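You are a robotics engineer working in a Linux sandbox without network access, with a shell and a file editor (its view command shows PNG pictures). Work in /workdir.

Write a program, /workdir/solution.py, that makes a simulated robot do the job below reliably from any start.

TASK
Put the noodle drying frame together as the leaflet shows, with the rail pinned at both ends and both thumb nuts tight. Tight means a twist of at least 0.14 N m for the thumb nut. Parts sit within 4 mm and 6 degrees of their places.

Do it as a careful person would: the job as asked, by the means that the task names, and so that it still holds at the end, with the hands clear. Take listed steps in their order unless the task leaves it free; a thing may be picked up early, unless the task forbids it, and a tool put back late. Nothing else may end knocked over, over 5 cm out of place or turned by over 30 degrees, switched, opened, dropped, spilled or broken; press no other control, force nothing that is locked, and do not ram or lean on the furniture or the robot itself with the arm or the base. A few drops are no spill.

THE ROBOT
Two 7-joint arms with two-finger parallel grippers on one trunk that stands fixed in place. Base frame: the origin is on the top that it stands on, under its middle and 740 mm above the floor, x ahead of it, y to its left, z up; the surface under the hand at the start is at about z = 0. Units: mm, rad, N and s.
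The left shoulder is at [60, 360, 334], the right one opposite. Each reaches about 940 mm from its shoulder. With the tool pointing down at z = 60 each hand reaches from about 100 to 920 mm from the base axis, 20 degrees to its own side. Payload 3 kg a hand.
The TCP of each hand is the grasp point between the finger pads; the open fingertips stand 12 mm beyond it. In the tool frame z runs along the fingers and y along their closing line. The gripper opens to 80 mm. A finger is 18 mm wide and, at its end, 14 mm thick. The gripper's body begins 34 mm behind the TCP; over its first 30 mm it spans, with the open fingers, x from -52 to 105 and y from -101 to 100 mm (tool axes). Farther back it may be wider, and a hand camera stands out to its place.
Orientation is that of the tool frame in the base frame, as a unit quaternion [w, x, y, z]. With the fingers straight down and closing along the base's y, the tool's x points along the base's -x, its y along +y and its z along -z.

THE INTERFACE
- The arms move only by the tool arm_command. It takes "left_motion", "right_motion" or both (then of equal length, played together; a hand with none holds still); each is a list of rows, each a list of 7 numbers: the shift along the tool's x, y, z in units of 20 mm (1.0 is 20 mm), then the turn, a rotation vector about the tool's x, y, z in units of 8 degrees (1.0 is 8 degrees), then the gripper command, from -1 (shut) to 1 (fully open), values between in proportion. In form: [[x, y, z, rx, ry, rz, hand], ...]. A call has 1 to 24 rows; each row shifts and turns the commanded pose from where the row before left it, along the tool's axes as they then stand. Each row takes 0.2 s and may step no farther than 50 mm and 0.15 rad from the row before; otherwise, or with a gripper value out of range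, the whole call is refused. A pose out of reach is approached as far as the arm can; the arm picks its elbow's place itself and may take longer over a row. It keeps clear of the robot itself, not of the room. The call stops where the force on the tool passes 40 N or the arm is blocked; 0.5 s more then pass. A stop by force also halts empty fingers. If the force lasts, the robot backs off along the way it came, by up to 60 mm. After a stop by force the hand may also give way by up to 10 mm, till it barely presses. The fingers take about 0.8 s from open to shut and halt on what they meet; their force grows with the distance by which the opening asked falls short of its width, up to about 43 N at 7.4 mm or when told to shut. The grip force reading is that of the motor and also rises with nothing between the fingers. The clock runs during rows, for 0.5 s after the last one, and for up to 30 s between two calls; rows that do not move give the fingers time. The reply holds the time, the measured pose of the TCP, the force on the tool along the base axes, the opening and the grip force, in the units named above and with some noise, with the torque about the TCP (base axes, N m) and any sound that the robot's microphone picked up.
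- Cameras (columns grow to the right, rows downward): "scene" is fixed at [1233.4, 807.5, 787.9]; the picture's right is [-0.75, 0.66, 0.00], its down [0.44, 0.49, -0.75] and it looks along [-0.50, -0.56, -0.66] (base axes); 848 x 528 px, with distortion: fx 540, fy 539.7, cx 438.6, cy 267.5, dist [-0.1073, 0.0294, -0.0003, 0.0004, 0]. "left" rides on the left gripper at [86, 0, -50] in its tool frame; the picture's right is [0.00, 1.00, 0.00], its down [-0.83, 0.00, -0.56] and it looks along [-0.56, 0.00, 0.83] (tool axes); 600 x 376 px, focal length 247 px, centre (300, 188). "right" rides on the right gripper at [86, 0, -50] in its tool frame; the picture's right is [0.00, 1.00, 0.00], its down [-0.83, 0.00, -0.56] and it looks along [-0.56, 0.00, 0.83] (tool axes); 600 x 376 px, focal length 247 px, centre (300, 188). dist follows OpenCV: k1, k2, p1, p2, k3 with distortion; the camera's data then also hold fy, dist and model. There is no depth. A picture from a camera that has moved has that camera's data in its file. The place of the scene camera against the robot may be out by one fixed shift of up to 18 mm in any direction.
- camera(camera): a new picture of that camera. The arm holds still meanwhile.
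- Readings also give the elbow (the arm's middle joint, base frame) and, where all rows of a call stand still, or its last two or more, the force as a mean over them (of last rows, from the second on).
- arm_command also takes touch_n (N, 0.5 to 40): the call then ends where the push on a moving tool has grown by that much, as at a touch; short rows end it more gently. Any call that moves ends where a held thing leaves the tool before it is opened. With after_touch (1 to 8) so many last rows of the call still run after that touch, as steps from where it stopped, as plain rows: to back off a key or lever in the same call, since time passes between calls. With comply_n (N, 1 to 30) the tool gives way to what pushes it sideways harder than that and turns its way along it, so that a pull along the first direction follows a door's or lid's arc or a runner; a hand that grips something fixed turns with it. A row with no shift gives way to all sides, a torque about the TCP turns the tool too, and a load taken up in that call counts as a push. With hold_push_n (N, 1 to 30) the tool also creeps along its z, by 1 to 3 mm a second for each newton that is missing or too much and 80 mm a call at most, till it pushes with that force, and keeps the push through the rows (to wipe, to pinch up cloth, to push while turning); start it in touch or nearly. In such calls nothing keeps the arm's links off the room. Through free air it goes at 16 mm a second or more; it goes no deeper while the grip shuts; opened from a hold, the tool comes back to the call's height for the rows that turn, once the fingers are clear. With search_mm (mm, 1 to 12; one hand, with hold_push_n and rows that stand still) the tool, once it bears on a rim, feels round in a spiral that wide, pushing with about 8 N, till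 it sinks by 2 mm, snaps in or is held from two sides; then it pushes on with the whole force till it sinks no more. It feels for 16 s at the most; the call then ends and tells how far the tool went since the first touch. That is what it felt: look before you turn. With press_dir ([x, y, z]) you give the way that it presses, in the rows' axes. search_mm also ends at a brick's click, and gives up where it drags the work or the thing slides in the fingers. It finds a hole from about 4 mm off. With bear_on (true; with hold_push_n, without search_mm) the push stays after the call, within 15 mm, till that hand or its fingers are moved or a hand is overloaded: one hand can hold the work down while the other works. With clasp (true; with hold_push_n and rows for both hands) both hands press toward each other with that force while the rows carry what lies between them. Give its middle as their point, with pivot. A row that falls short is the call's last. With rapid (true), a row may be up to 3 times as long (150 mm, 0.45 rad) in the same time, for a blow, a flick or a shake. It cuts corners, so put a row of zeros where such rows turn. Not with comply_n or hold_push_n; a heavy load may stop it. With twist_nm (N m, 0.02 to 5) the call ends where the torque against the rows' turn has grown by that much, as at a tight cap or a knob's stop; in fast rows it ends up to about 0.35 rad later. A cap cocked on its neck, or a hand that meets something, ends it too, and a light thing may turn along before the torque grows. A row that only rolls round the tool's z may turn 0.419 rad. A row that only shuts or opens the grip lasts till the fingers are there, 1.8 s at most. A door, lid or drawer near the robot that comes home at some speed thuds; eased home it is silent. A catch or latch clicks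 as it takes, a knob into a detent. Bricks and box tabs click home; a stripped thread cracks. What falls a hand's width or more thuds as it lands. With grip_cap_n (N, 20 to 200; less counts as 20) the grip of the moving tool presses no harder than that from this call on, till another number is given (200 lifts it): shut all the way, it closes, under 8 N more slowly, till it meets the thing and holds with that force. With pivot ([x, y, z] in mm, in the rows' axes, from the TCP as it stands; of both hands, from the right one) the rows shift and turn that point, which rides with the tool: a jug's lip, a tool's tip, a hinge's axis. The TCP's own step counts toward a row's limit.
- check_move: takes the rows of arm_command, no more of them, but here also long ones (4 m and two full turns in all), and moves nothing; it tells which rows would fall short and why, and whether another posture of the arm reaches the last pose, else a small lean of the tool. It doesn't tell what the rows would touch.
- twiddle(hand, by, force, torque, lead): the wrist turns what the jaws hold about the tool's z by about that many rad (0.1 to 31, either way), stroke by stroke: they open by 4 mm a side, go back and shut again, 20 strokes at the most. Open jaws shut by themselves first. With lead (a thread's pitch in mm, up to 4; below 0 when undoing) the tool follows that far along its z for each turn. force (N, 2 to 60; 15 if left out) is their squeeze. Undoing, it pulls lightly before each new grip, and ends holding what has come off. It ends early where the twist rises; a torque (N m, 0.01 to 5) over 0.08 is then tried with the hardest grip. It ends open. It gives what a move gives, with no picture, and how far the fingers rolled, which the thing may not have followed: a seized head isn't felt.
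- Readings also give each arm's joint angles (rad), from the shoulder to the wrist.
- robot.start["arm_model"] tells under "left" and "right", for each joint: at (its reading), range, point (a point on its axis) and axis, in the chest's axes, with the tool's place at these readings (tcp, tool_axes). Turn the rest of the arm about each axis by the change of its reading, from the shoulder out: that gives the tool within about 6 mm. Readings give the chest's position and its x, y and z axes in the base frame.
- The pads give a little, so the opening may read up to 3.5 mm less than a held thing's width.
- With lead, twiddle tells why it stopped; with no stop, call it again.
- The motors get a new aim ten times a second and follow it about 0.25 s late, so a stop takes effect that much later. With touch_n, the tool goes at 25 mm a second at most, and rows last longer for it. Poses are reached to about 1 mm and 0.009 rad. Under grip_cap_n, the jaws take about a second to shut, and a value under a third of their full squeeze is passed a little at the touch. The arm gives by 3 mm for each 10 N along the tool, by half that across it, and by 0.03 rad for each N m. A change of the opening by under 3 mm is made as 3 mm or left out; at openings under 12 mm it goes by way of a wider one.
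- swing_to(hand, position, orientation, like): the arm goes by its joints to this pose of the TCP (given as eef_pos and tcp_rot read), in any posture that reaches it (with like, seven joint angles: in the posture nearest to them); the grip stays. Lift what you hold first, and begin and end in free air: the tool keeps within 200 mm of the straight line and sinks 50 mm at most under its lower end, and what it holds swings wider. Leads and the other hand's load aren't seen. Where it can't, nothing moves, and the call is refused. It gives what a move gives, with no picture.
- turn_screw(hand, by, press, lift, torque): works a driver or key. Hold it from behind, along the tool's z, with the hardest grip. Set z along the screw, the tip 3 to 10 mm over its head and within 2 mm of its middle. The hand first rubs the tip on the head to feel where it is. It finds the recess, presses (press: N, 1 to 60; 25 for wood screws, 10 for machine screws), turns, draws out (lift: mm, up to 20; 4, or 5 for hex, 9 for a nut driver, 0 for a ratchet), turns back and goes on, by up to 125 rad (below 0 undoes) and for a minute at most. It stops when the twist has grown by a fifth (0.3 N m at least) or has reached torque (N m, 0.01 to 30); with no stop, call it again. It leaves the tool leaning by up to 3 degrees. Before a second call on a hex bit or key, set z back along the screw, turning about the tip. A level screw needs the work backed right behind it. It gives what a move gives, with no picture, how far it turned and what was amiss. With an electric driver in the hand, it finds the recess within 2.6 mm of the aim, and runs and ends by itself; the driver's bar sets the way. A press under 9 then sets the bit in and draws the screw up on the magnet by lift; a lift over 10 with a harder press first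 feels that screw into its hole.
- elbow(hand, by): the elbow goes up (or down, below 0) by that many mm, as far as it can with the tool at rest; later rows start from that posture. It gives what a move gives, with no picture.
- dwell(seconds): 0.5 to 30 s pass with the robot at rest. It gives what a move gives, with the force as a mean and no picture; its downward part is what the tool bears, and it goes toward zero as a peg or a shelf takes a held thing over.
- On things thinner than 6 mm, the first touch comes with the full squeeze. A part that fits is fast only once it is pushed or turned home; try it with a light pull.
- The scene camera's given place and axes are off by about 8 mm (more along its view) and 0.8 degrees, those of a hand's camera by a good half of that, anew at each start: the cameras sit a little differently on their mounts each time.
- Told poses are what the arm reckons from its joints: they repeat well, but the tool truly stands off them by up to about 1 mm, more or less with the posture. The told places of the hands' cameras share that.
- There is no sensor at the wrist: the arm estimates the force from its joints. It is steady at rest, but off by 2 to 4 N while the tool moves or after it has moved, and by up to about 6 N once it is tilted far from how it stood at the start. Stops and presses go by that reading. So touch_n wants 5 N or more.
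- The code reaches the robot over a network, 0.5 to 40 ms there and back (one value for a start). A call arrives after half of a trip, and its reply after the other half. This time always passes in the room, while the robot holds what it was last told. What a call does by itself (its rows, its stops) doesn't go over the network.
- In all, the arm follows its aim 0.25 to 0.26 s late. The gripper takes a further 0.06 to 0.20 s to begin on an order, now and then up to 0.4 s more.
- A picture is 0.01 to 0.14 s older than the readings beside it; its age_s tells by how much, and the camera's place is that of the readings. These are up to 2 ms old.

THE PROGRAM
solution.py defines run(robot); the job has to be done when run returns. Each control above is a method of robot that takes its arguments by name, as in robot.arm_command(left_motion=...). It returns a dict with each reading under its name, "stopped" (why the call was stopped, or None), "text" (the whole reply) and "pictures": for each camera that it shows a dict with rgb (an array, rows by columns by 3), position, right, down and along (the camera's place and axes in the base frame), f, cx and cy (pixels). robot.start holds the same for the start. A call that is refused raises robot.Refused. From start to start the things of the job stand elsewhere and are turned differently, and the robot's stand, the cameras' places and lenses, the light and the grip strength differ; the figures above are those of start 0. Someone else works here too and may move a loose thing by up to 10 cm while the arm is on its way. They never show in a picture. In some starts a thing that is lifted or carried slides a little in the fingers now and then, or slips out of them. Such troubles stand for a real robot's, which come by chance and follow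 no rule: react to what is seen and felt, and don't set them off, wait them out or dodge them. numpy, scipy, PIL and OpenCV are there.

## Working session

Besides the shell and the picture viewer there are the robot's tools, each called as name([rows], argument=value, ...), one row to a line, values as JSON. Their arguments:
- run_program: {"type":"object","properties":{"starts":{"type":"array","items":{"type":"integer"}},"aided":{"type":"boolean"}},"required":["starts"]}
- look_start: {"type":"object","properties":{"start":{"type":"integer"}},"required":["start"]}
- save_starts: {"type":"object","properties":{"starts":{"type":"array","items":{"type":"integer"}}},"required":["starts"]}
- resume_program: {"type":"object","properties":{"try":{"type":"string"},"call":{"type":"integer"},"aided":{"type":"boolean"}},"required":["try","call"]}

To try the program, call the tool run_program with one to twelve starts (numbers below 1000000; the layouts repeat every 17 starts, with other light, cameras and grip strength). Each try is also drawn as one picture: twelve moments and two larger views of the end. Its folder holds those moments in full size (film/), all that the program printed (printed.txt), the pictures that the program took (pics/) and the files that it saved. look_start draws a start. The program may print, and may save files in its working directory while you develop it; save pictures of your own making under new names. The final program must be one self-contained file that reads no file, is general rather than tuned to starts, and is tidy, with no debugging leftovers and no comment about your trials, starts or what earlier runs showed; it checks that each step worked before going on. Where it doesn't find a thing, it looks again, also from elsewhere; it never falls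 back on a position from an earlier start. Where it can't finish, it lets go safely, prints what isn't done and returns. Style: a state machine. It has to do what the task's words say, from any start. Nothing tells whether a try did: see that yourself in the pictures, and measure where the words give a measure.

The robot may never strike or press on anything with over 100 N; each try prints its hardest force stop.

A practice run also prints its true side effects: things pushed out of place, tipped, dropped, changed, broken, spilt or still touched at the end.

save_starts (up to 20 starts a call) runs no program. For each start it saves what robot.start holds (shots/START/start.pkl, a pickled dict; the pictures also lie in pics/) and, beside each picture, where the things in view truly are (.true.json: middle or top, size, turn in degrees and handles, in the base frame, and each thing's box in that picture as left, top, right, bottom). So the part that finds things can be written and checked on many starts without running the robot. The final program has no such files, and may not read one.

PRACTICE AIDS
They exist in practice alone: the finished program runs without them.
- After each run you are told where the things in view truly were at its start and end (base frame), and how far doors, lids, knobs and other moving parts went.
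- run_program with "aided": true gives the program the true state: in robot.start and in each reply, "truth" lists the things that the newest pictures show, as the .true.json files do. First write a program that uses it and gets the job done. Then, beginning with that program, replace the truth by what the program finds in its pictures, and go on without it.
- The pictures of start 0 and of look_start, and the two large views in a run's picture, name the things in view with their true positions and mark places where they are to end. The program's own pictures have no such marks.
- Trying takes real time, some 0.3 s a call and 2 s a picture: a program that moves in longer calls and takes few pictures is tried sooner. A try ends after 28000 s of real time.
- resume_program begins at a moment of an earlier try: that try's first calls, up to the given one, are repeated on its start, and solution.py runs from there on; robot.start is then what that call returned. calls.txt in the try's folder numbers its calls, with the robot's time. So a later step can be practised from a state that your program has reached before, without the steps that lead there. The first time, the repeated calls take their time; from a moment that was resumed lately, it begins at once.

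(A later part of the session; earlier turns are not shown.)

View /workdir/v/scenes_a.png

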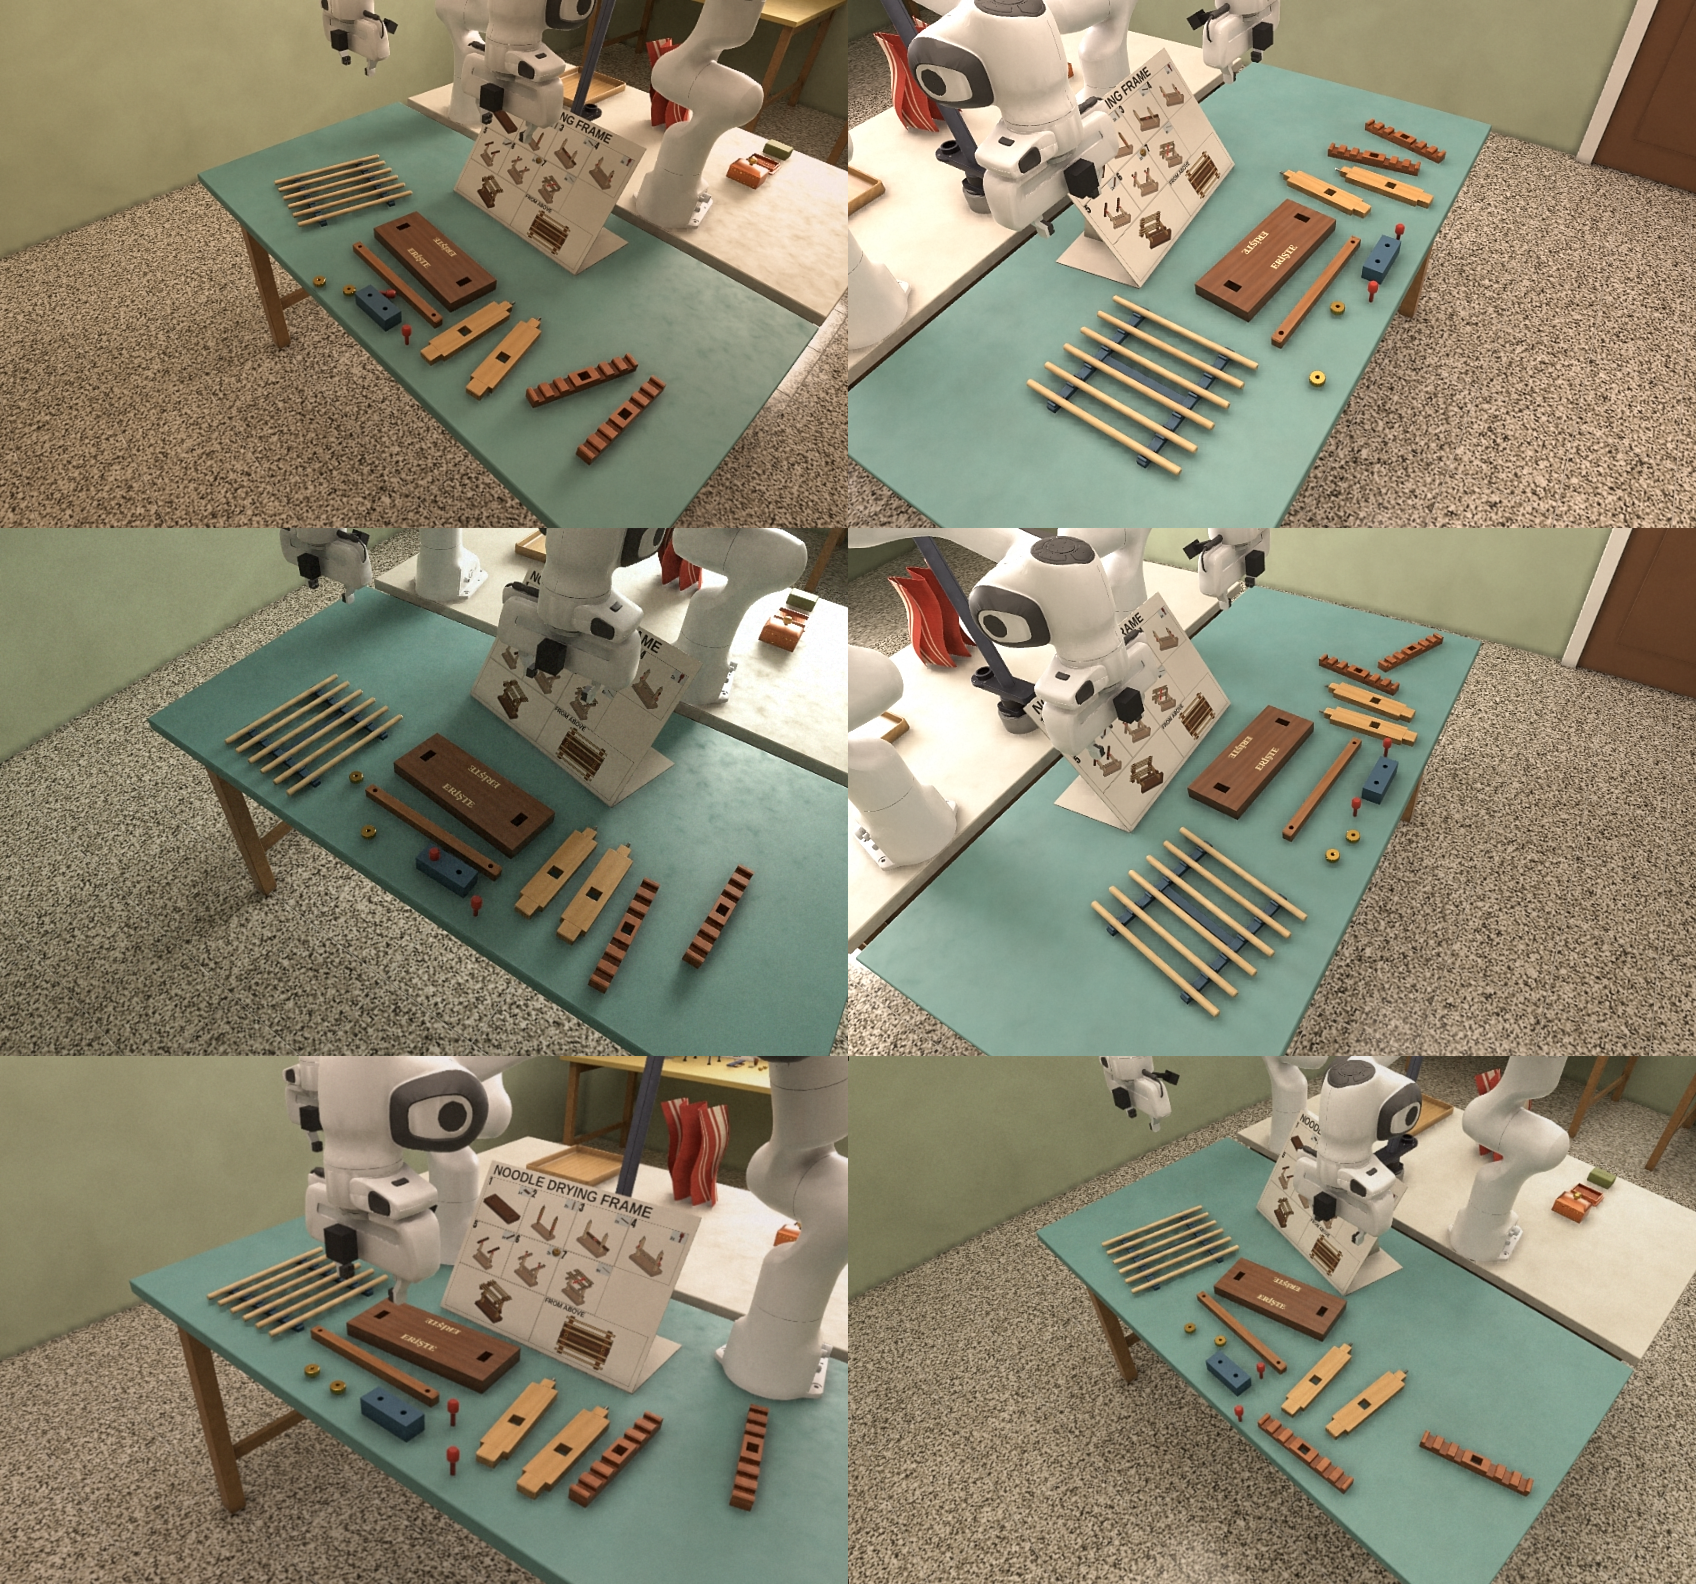

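View /workdir/v/scenes_b.png

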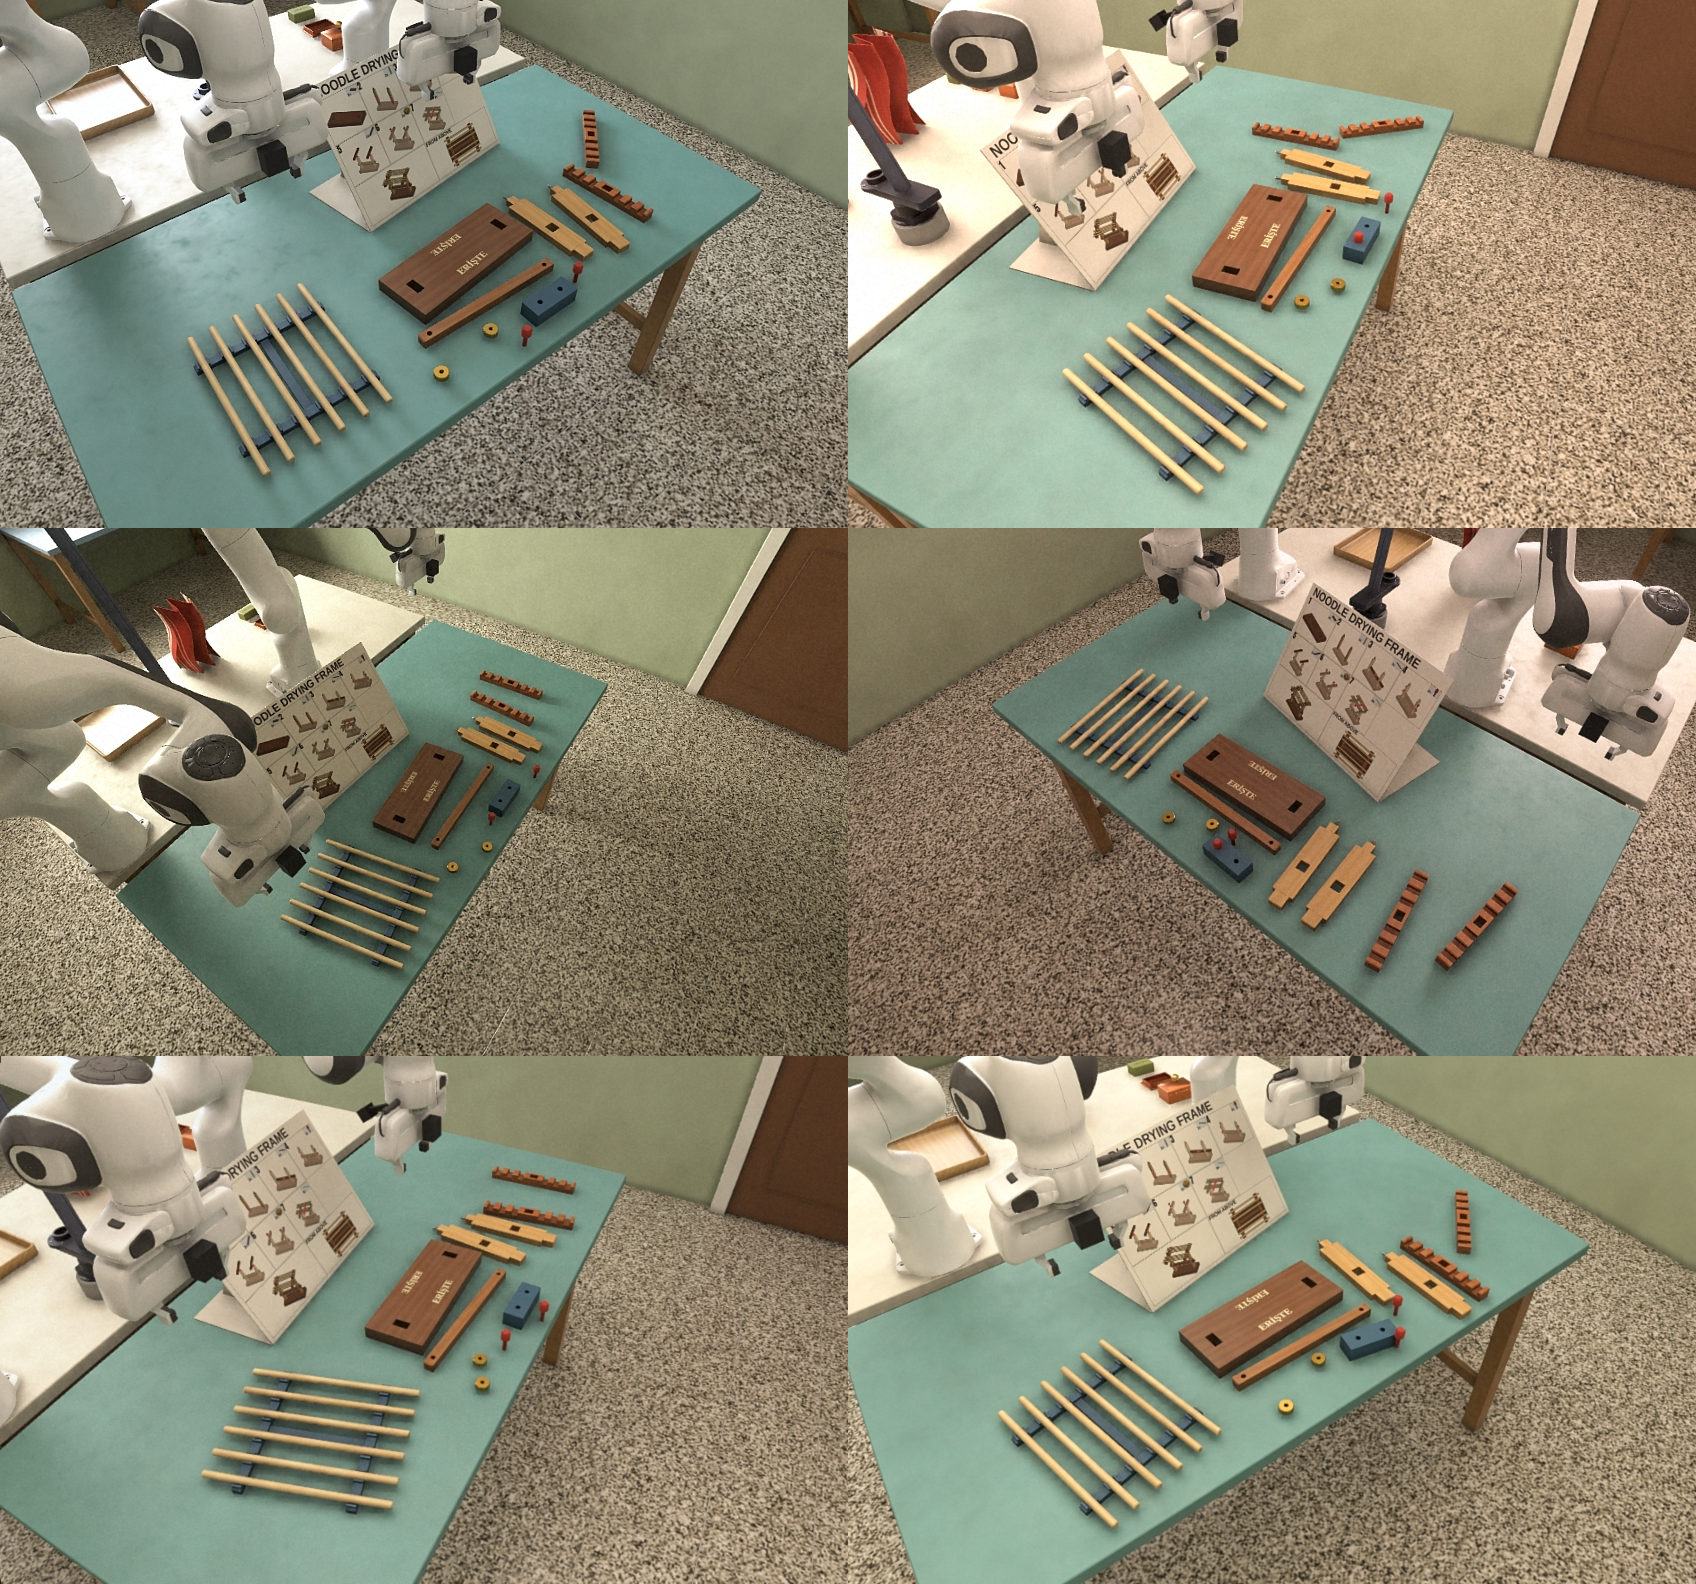

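View /workdir/v/scenes_c.png

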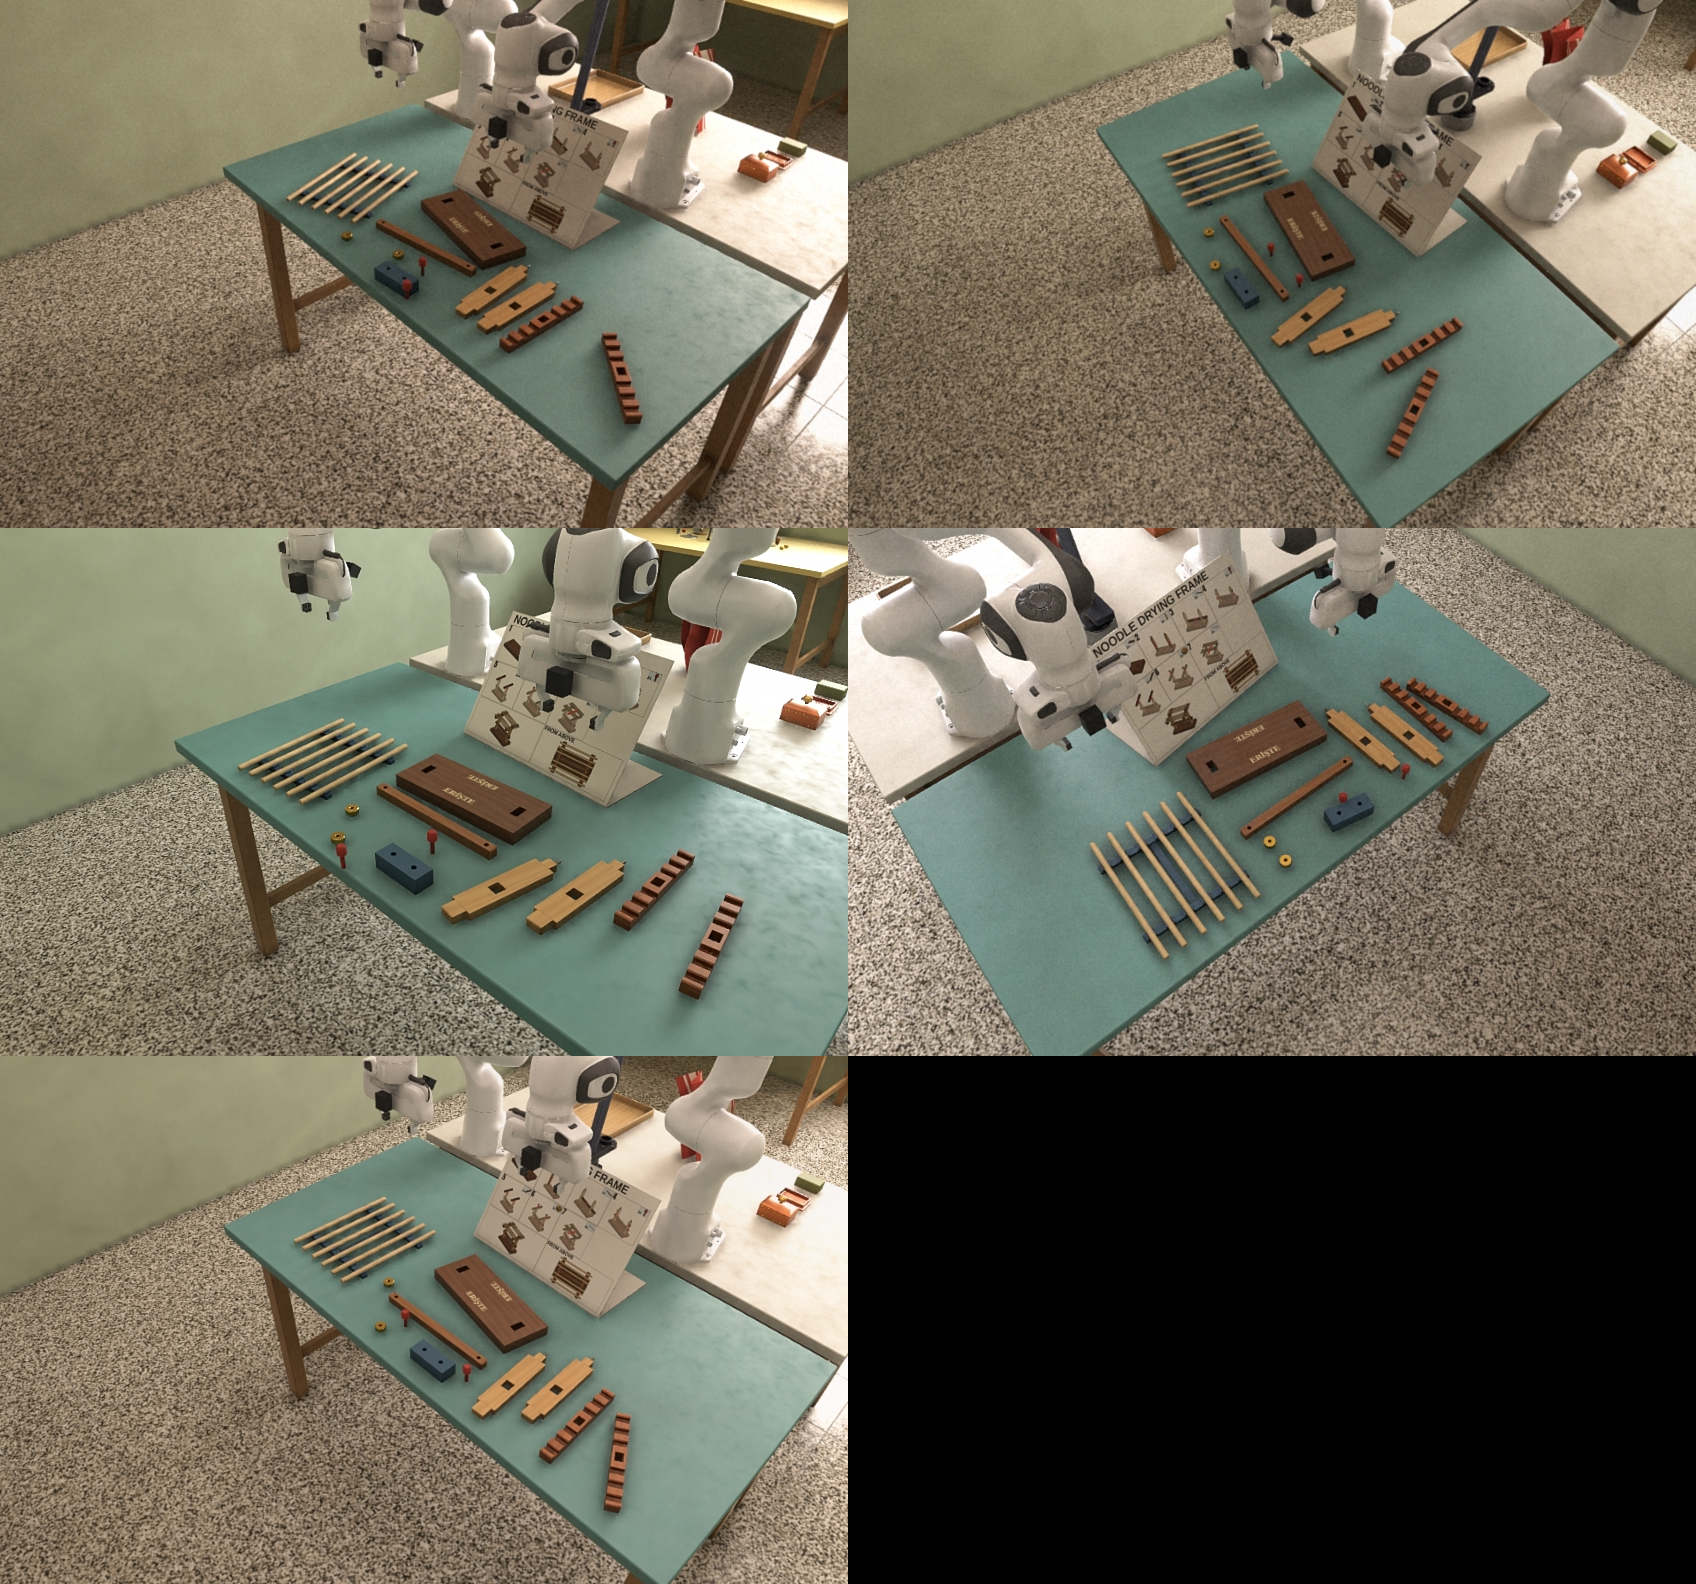

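```bash
cd /workdir; cat > geo.py <<'E'
import numpy as np, cv2, pickle, json
def load(i): return pickle.load(open(f'/workdir/shots/{i}/start.pkl','rb'))
def truth(i):
    d={}
    for c in ('scene','left','right'):
        for t in json.load(open(f'/workdir/shots/{i}/pics/000_{c}.true.json'))['things']:
            d[(t['name'],tuple(t['centre']))]=t
    return [d[k] for k in sorted(d)]
def K(p): return np.array([[p['f'],0,p['cx']],[0,p.get('fy',p['f']),p['cy']],[0,0,1.]])
def Rm(p): return np.array([p['right'],p['down'],p['along']],float)
def proj(p,X):
    X=np.atleast_2d(np.array(X,float)); c=(X-p['position'])@Rm(p).T
    uv,_=cv2.projectPoints(c,np.zeros(3),np.zeros(3),K(p),np.array(p.get('dist',np.zeros(5)),float))
    return uv[:,0]
def ray(p,uv):
    n=cv2.undistortPoints(np.array(uv,float).reshape(-1,1,2),K(p),np.array(p.get('dist',np.zeros(5)),float))[:,0]
    return np.c_[n,np.ones(len(n))]@Rm(p)
def back(p,uv,z=0):
    d=ray(p,uv); o=np.array(p['position']); return o+d*((z-o[2])/d[:,2:3])
def ortho(p,x0,x1,y0,y1,z=0,s=1.):
    xs=np.arange(x0,x1,s); ys=np.arange(y0,y1,s)
    X,Y=np.meshgrid(xs,ys,indexing='ij')
    P=np.c_[X.ravel(),Y.ravel(),np.full(X.size,z)]
    c=(P-p['position'])@Rm(p).T
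    zz=np.maximum(c[:,2],1e-3); a=c[:,0]/zz;b=c[:,1]/zz
    k=p.get('dist',np.zeros(5)); r2=a*a+b*b; g=1+k[0]*r2+k[1]*r2*r2
    u=(a*g+2*k[2]*a*b+k[3]*(r2+2*a*a))*p['f']+p['cx']; v=(b*g+k[2]*(r2+2*b*b)+2*k[3]*a*b)*p.get('fy',p['f'])+p['cy']
    return cv2.remap(p['rgb'],u.reshape(X.shape).astype('f4'),v.reshape(X.shape).astype('f4'),cv2.INTER_CUBIC)
E
python3 - <<'E'
from geo import *
p=load(0)['pictures']['scene']
print(back(p,[[453,188],[578,274],[626,243],[197,176],[404,103],[817,325]]))
p=load(4)['pictures']['scene']
print(back(p,[[440,1306-1056],[635,1392-1056],[681,1346-1056],[130,1281-1056]]))
from PIL import Image
im=Image.fromarray(p['rgb']).crop((420,90,720,350)).resize((1500,1300),Image.LANCZOS); im.save('v/a.png')
E
```

```text
[[ 3.90159558e+02 -8.38852777e+01  0.00000000e+00]
 [ 4.18840606e+02  3.52884749e+02  0.00000000e+00]
 [ 2.42992574e+02  3.61707717e+02  1.13686838e-13]
 [ 8.84510115e+02 -6.18469773e+02  0.00000000e+00]
 [ 1.47980070e+02 -5.95113281e+02  0.00000000e+00]
 [ 1.69152367e+02  7.88035825e+02  0.00000000e+00]]
[[ 258.01131369 -197.75998987    0.        ]
 [ 249.75652406  225.427242      0.        ]
 [  69.6563998   223.52030833    0.        ]
 [ 628.76899506 -769.37652224    0.        ]]
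```

View /workdir/v/a.png

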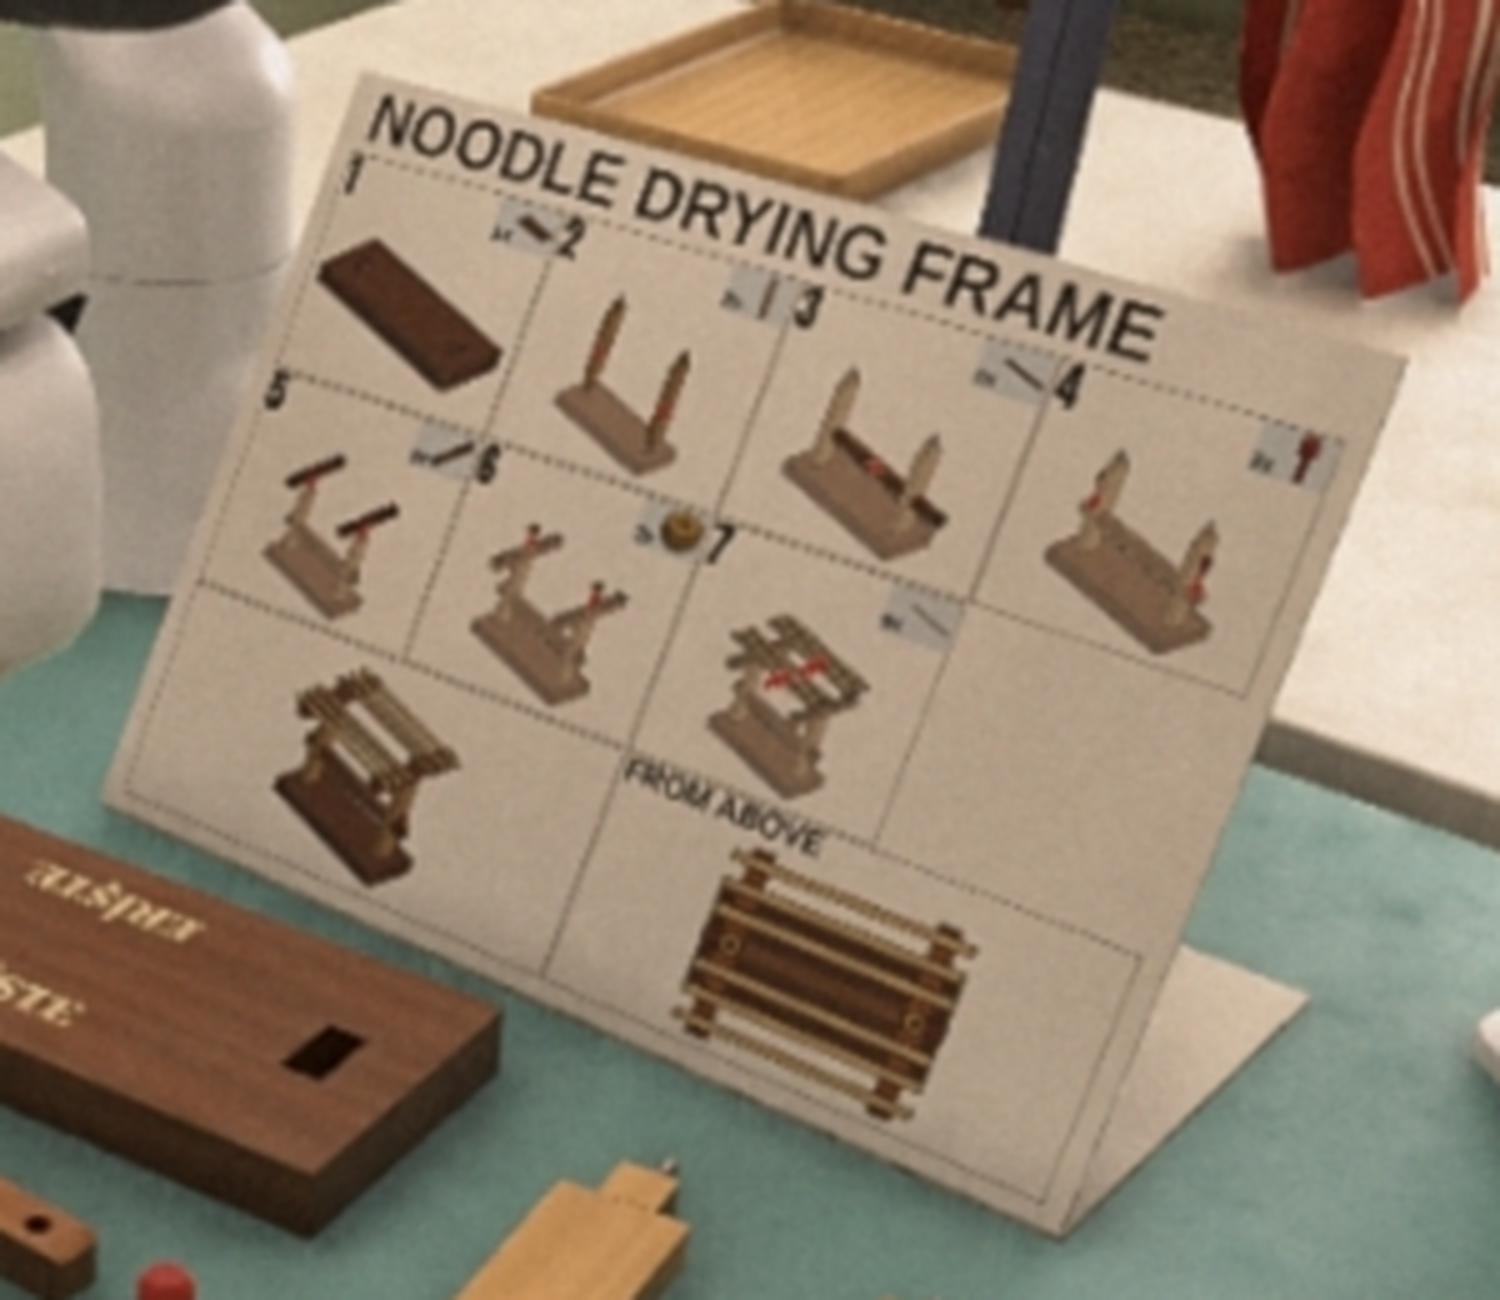

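```bash
cd /workdir; python3 - <<'E'
from geo import *
from scipy.optimize import least_squares
def fit(i,uv):
    p=load(i)['pictures']['scene']
    def f(q):
        x,y,yaw,lean,W,H=q
        e=np.array([-np.sin(yaw),np.cos(yaw),0]); n=np.array([np.cos(yaw),np.sin(yaw),0]); u=-n*np.sin(lean)+np.array([0,0,np.cos(lean)])
        c=np.array([x,y,0]); P=[c-e*W/2,c+e*W/2,c+e*W/2+u*H,c-e*W/2+u*H]
        return (proj(p,P)-uv).ravel()
    r=least_squares(f,[400,100,0,.5,420,300]); print(i,r.x,np.degrees(r.x[2:4]),r.cost)
fit(4,np.array([[103,800],[1060,1238],[1410,358],[362,72]])/5+[420,90])
fit(9,np.array([[1262-848,693-528],[1377-848,801-528],[1455-848,668-528],[1313-848,582-528]]))
E
cat > lib0.py <<'E'
import numpy as np, pickle
from scipy.spatial.transform import Rotation as Rot
def quat2R(q): return Rot.from_quat([q[1],q[2],q[3],q[0]]).as_matrix()
def R2quat(R):
    q=Rot.from_matrix(R).as_quat(); return [float(q[3]),float(q[0]),float(q[1]),float(q[2])]
def rot(axis,deg): return Rot.from_rotvec(np.radians(deg)*np.array(axis,float)).as_matrix()
DOWN=np.diag([-1.,1,-1])
def down(yaw): return rot([0,0,1],yaw)@DOWN
class Bot:
    def __init__(s,robot):
        s.r=robot; s.last=robot.start; s.g={'left':1.,'right':1.}; s.n=0
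    def pose(s,h): return np.array(s.last[h+'_eef_pos'],float),quat2R(s.last[h+'_tcp_rot'])
    def rows(s,p0,R0,p1,R1,g,step=40,astep=.13):
        rv=Rot.from_matrix(R0.T@R1).as_rotvec()
        n=max(1,int(np.ceil(max(np.linalg.norm(p1-p0)/step,np.linalg.norm(rv)/astep))))
        out=[]
        for i in range(n):
            Ri=R0@Rot.from_rotvec(rv*i/n).as_matrix()
            out.append([float(v) for v in (*(Ri.T@(p1-p0)/n/20),*(np.degrees(rv/n)/8),g)])
        return out
    def cmd(s,h,rows,**k):
        s.last=s.r.arm_command(**{h+'_motion':rows},**k); return s.last
    def move(s,h,p,R=None,g=None,step=40,**k):
        if g is not None: s.g[h]=g
        p0,R0=s.pose(h); R=R0 if R is None else R
        rows=s.rows(p0,R0,np.array(p,float),R,s.g[h],step)
        for i in range(0,len(rows),24):
            r=s.cmd(h,rows[i:i+24],**k)
            if r['stopped']: print('STOP',r['stopped']); break
        p1,R1=s.pose(h)
        print(h,'t',r['time'],'to',np.round(p,1),'err',np.round(p1-p,1),np.round(np.degrees(Rot.from_matrix(R1@R.T).as_rotvec()),2),'F',r[h+'_ft_force'],'gap',r[h+'_finger_gap'],'q',r[h+'_joint angles'])
        return r
    def pic(s,c,name=None):
        r=s.r.camera(camera=c); p=r['pictures'][c]
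        pickle.dump({'pic':p,'r':{k:v for k,v in r.items() if k!='pictures'}},open(f'{name or s.n}.pkl','wb')); s.n+=1
        return p
E
cat > e1.py <<'E'
def run(robot):
    b=Bot(robot)
    print([x for x in dir(robot) if not x.startswith('_')])
    r=b.move('left',[700,350,300],down(0)); print(r['text'],r['pictures'].keys(),r.keys())
    for k,(p,R) in enumerate([([700,329,130],down(0)),([640,329,80],down(0)),([790,329,80],down(0)),([720,329,80],down(90)),([720,329,80],down(-60)),([670,640,110],down(0)),([660,643,70],down(90)),([660,643,70],down(-60)),([700,450,150],down(0)),
        ([640,230,100],down(0)),([745,250,80],down(0)),([833,271,85],down(0)),([800,139,75],down(0)),([838,87,50],down(0)),([640,121,200],down(0))]):
        b.move('left',p,R); b.pic('left',f'p{k}')
    b.move('left',[680,250,250],down(80))
    for k,(p,R) in enumerate([([520,240,190],down(140)),([500,140,150],down(160))]):
        b.move('left',p,R); b.pic('left',f'l{k}')
    b.pic('scene','s')
    b.move('right',[640,-245,150],down(0)); b.pic('right','r0')
    b.move('right',[640,-245,80],down(-13+90)); b.pic('right','r1')
E
cat lib0.py e1.py > solution.py
```

```text
4 [2.57260517e+02 1.36622995e+01 5.29348479e-03 5.20984306e-01
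 4.19803485e+02 3.01729195e+02] [ 0.30329434 29.85020193] 0.3797071999324003
9 [ 4.66854090e+02  1.69942637e+02 -1.93815990e-01  5.47086774e-01
  4.11698817e+02  3.10519782e+02] [-11.1048382   31.34576318] 21.302307688979354
```

run_program(starts=[0], aided=true)

```text
start 0: the program ran to its end; ended at 47 s after 41 calls; force stops 0; side effects: none; picture: runs/003_start0/film.png
truly, at the start (base frame, mm): frame plank middle [641.0, 121.0, 14.0], turned 84.0 degrees; frame upright middle [718.0, 329.0, 8.0], turned 1.0 degrees; notched arm middle [669.0, 643.0, 11.0], turned 90.0 degrees; locking pin middle [787.0, 139.0, 9.0], turned -140.0 degrees; frame upright middle [710.0, 417.0, 8.0], turned 14.0 degrees; notched arm middle [657.0, 548.0, 11.0], turned 70.0 degrees; locking pin middle [833.0, 271.0, 24.0], turned -141.0 degrees; frame rail middle [750.0, 127.0, 10.0], turned 87.0 degrees; drying rod middle [611.0, -346.0, 16.0], turned 167.0 degrees; drying rod middle [620.0, -307.0, 16.0], turned 167.0 degrees; drying rod middle [631.0, -264.0, 16.0], turned 167.0 degrees; drying rod middle [640.0, -223.0, 16.0], turned 167.0 degrees; drying rod middle [650.0, -182.0, 16.0], turned 167.0 degrees; drying rod middle [659.0, -141.0, 16.0], turned 167.0 degrees; thumb nut middle [870.0, 23.0, 8.0], turned 16.0 degrees; thumb nut middle [838.0, 87.0, 8.0], turned 0.0 degrees
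truly, at the end (base frame, mm): frame plank middle [641.0, 121.0, 14.0], turned 84.0 degrees; frame upright middle [718.0, 329.0, 8.0], turned 1.0 degrees; notched arm middle [669.0, 643.0, 11.0], turned 90.0 degrees; locking pin middle [787.0, 139.0, 9.0], turned -140.0 degrees; frame upright middle [710.0, 417.0, 8.0], turned 14.0 degrees; notched arm middle [657.0, 548.0, 11.0], turned 70.0 degrees; locking pin middle [833.0, 271.0, 24.0], turned -141.0 degrees; frame rail middle [750.0, 127.0, 10.0], turned 87.0 degrees; drying rod middle [611.0, -346.0, 16.0], turned 167.0 degrees; drying rod middle [620.0, -307.0, 16.0], turned 167.0 degrees; drying rod middle [631.0, -264.0, 16.0], turned 167.0 degrees; drying rod middle [640.0, -223.0, 16.0], turned 167.0 degrees; drying rod middle [650.0, -182.0, 16.0], turned 167.0 degrees; drying rod middle [659.0, -141.0, 16.0], turned 167.0 degrees; thumb nut middle [870.0, 23.0, 8.0], turned 16.0 degrees; thumb nut middle [838.0, 87.0, 8.0], turned 0.0 degrees
7, -0.2, -0.5] gap 79.9 q [0.321, 0.705, -0.298, 1.759, 0.295, 0.714, 1.443]
left t 13.3 to [720 329  80] err [ 0.8 -0.6 -0.5] [ 0.13  0.45 -0.77] F [0.2, -0.7, 0.5] gap 79.9 q [-0.136, 0.698, 0.202, 1.749, -0.197, 0.723, -0.892]
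left t 15.7 to [670 640 110] err [-2.8  0.5 -0.5] [-0.23 -0.23  0.46] F [1.5, -2.5, 0.0] gap 79.9 q [-0.391, 0.646, -0.047, 1.735, 0.047, 0.763, -0.454]
left t 18.8 to [660 643  70] err [ 0.7 -0.2  0.9] [ 0.08 -0.24  0.08] F [1.5, -1.3, 1.9] gap 79.9 q [-0.141, 0.738, -0.328, 1.738, 0.339, 0.716, 0.927]
left t 23.5 to [660 643  70] err [ 0.7 -0.7  0.4] [ 0.07  0.36 -0.41] F [1.6, -0.2, -1.3] gap 79.9 q [-0.59, 0.716, 0.166, 1.738, -0.173, 0.707, -1.386]
left t 25.9 to [700 450 150] err [-0.1  0.6  0.4] [ 0.34 -0.11  0.34] F [1.2, 0.1, -0.3] gap 79.9 q [-0.162, 0.513, 0.024, 1.838, -0.023, 0.789, -0.12]
left t 27.6 to [640 230 100] err [-0.8 -1.2  1.3] [-0.34 -0.11 -0.34] F [0.5, 1.0, 0.1] gap 79.9 q [0.129, 0.48, 0.093, 2.056, -0.063, 0.604, 0.258]
left t 28.7 to [745 250  80] err [-0.1  1.1  0.1] [-0.23  0.34  0.11] F [0.4, -0.8, -0.3] gap 79.9 q [0.096, 0.77, 0.07, 1.597, -0.063, 0.784, 0.194]
left t 29.9 to [833 271  85] err [ 0.   0.3 -0.8] [0.23 0.23 0.  ] F [-0.8, 0.7, 0.4] gap 79.9 q [0.082, 1.073, 0.058, 1.021, -0.061, 1.051, 0.14]
left t 31.2 to [800 139  75] err [ 0.3 -0.9  0.6] [ 0.   -0.46  0.23] F [0.2, 0.9, -0.5] gap 79.9 q [0.251, 1.054, 0.066, 1.086, -0.072, 0.997, 0.325]
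left t 32.5 to [838  87  50] err [-14.8  17.9   8.9] [-0.11 -0.34  0.11] F [0.2, 0.1, -1.5] gap 79.9 q [0.311, 1.464, 0.056, 0.372, -0.059, 1.299, 0.333]
left t 35.0 to [640 121 200] err [ 0.1  0.7 -0.1] [-0.23 -0.23 -0.34] F [0.8, -0.2, 0.2] gap 79.9 q [0.367, 0.382, 0.026, 1.904, -0.01, 0.85, 0.393]
left t 37.7 to [680 250 250] err [ 0.2 -0.4  0.8] [ 0.18  0.15 -0.14] F [0.8, -0.9, -0.2] gap 79.9 q [0.382, 0.333, -0.225, 1.845, 0.086, 0.977, 1.517]
left t 40.5 to [520 240 190] err [ 0.1 -0.6  0.2] [-0.19 -0.18  0.23] F [1.9, -0.3, 1.0] gap 79.9 q [1.799, 0.702, -1.553, 2.4, 0.908, 0.963, 2.068]
left t 42.3 to [500 140 150] err [10.8 56.4 21.9] [  0.17   0.32 -11.32] F [1.1, 0.0, 0.7] gap 79.9 q [1.796, 1.723, -1.721, 2.332, 1.571, 1.787, 2.072]
right t 44.1 to [ 640 -245  150] err [-0.2  0.   0.1] [0.   0.11 0.  ] F [2.5, 0.9, 0.9] gap 79.9 q [0.159, 0.377, 0.037, 2.065, -0.023, 0.702, 0.209]
right t 46.8 to [ 640 -245   80] err [ 0.3 -0.2 -0.1] [-0.07  0.09  0.09] F [1.5, 1.4, 0.0] gap 79.9 q [-0.058, 0.538, 0.25, 2.051, -0.236, 0.581, -0.991]
```

```bash
cd /workdir; ls runs/003_start0 runs/003_start0/pics | head -100 | tr '\n' ' '; head -c 3500 runs/003_start0/printed.txt; head -20 runs/003_start0/calls.txt
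```

```text
runs/003_start0: calls.txt film film.png l0.pkl l1.pkl p0.pkl p1.pkl p10.pkl p11.pkl p12.pkl p13.pkl p14.pkl p2.pkl p3.pkl p4.pkl p5.pkl p6.pkl p7.pkl p8.pkl p9.pkl pics printed.txt r0.pkl r1.pkl s.pkl solution.py  runs/003_start0/pics: 000_left.json 000_left.png 000_right.json 000_right.png 000_scene.json 000_scene.png 003_left.json 003_left.png 005_left.json 005_left.png 008_left.json 008_left.png 010_left.json 010_left.png 013_left.json 013_left.png 015_left.json 015_left.png 018_left.json 018_left.png 020_left.json 020_left.png 023_left.json 023_left.png 025_left.json 025_left.png 027_left.json 027_left.png 029_left.json 029_left.png 032_left.json 032_left.png 034_left.json 034_left.png 036_left.json 036_left.png 040_left.json 040_left.png 042_left.json 042_left.png 043_scene.json 043_scene.png 045_right.json 045_right.png 047_right.json 047_right.png ['Refused', 'start']
left t 1.7 to [700 350 300] err [-0.5  0.3 -0.1] [0.   0.11 0.  ] F [0.5, -0.1, -0.9] gap 79.9 q [0.026, 0.304, -0.012, 1.745, 0.005, 1.094, 0.012]
time: 1.7
left_eef_pos: [699.5, 350.3, 299.9]
left_tcp_rot: [-0.001, 0.0, 1.0, 0.0]
left_ft_force: [0.5, -0.1, -0.9]
left_moment: [-0.21, 0.14, 0.08]
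left_finger_gap: 79.9
left_finger_force: 0.1
left_joint angles: [0.026, 0.304, -0.012, 1.745, 0.005, 1.094, 0.012]
left_elbow: [233.0, 357.2, 610.9]
right_eef_pos: [583.5, -199.3, 340.7]
right_tcp_rot: [0.0, -0.004, 1.0, -0.002]
right_ft_force: [0.0, 0.0, -0.1]
right_moment: [0.0, 0.01, 0.01]
right_finger_gap: 79.9
right_finger_force: 0.1
right_joint angles: [0.216, -0.007, 0.082, 2.053, -0.003, 1.096, 0.293]
right_elbow: [137.0, -335.9, 651.1]
left joints allow a turn about the tool's z of: [3.84, -2.094]
chest position: [0.2, 0.1, 334.1]
chest axes: [[1.0, 0.0, 0.0], [0.0, 1.0, 0.0], [0.0, 0.0, 1.0]] dict_keys([]) dict_keys(['stopped', 'text', 'time', 'left_eef_pos', 'left_tcp_rot', 'left_ft_force', 'left_moment', 'left_finger_gap', 'left_finger_force', 'left_joint angles', 'left_elbow', 'right_eef_pos', 'right_tcp_rot', 'right_ft_force', 'right_moment', 'right_finger_gap', 'right_finger_force', 'right_joint angles', 'right_elbow', "left joints allow a turn about the tool's z of", 'chest position', 'chest axes', 'truth', 'pictures'])
left t 3.2 to [700 329 130] err [ 0.8 -0.6  0.3] [0. 0. 0.] F [-0.5, -0.7, 2.0] gap 79.9 q [0.051, 0.538, -0.002, 1.859, 0.0, 0.747, 0.049]
left t 4.2 to [640 329  80] err [-0.1  0.7 -0.4] [ 0.   -0.23  0.  ] F [2.4, 1.5, -0.2] gap 79.9 q [0.052, 0.496, 0.0, 2.103, 0.0, 0.539, 0.052]
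left t 5.5 to [790 329  80] err [-0.6  0.  -0.5] [0.   0.34 0.  ] F [-0.1, 0.6, 0.4] gap 79.9 q [0.044, 0.881, -0.002, 1.391, 0.002, 0.874, 0.042]
left t 8.6 to [720 329  80] err [ 0.6 -0.6  0.2] [-0.   -0.32  0.32] F [0.7, -0.2, -0.5] gap 79.9 q [0.321, 0.705, -0.298, 1.759, 0.295, 0.714, 1.443]
left t 13.3 to [720 329  80] err [ 0.8 -0.6 -0.5] [ 0.13  0.45 -0.77] F [0.2, -0.7, 0.5] gap 79.9 q [-0.136, 0.698, 0.202, 1.749, -0.197, 0.723, -0.892]
left t 15.7 to [670 640 110] err [-2.8  0.5 -0.5] [-0.23 -0.23  0.46] F [1.5, -2.5, 0.0] gap 79.9 q [-0.391, 0.646, -0.047, 1.735, 0.047, 0.763, -0.454]
left t 18.8 to [660 643  70] err [ 0.7 -0.2  0.9] [ 0.08 -0.24  0.08] F [1.5, -1.3, 1.9] gap 79.9 q [-0.141, 0.738, -0.328, 1.738, 0.339, 0.716, 0.927]
left t 23.5 to [660 643  70] err [ 0.7 -0.7  0.4] [ 0.07  0.36 -0.41] F [1.6, -0.2, -1.3] gap 79.9 q [-0.59, 0.716, 0.166, 1.738, -0.173, 0.707, -1.386]
left t 25.9 to [700 450 150] err [-0.1  0.6  0.4] [ 0.34 -0.11  0.34] F [1.2, 0.1, -0.3] gap 79.9 q [-0.162, 0.513, 0.024, 1.838, -0.023, 0.789, -0.12]
left t 27.6 to [640 230 100] err [-0.8 -1.2  1.3] [-0.34 -0.11 -0.34] F [0.5, 1.0, 0.1] gap 79.9 q [0.129, 0.48, 0.093, 2.056, -0.063, 0.604, 0.258]
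left t 28.7 to [745 250  80] err [-0.1  1.1  0.1] [-0.23  0.34  0.11] F [0.4, -0.8, -0.3] gap 79.9 q [0.096, 0.77, 0.07, 1.597, -0.063, 0.784, 0.194]
left t 29.9 to [833 271  85] err [ 0.   0.3 -0.8] [0.23 0.23 0.  ] F [-0.8, 0.7, 0.4] gap 79.9 q [0.082, 1.073, 0.058, 1.021, -0.061, 1.051, 0.14]
left t 31.2 to [800 139  75] err [ 0.3 -0.9  0.6] [ 0.   -0.46  0.23] F [0.2, 0.9, -0.5] gap 79.9 q [0.251, 1.054, 0.066, 1.086, -0.072, 0.997, 0.325]
left t 32.5 to [838  87  50] err [-14.8  17.9   8.9] [-0.11 -0.34  0.11] F [0.2, 0.1, -1.5] gap 79.9 q [0.311, 1.464, 0.056, 0.372, -0.059, 1.299, 0.333]
left t 35.0 to [640 121 200] err1 1.7 s arm_command
2 3.2 s arm_command
3 3.2 s camera
4 4.2 s arm_command
5 4.2 s camera
6 5.5 s arm_command
7 5.5 s camera
8 8.6 s arm_command
9 8.6 s camera
10 13.3 s arm_command
11 13.4 s camera
12 15.7 s arm_command
13 15.7 s camera
14 18.8 s arm_command
15 18.8 s camera
16 23.5 s arm_command
17 23.5 s camera
18 25.9 s arm_command
19 25.9 s camera
20 27.6 s arm_command
```

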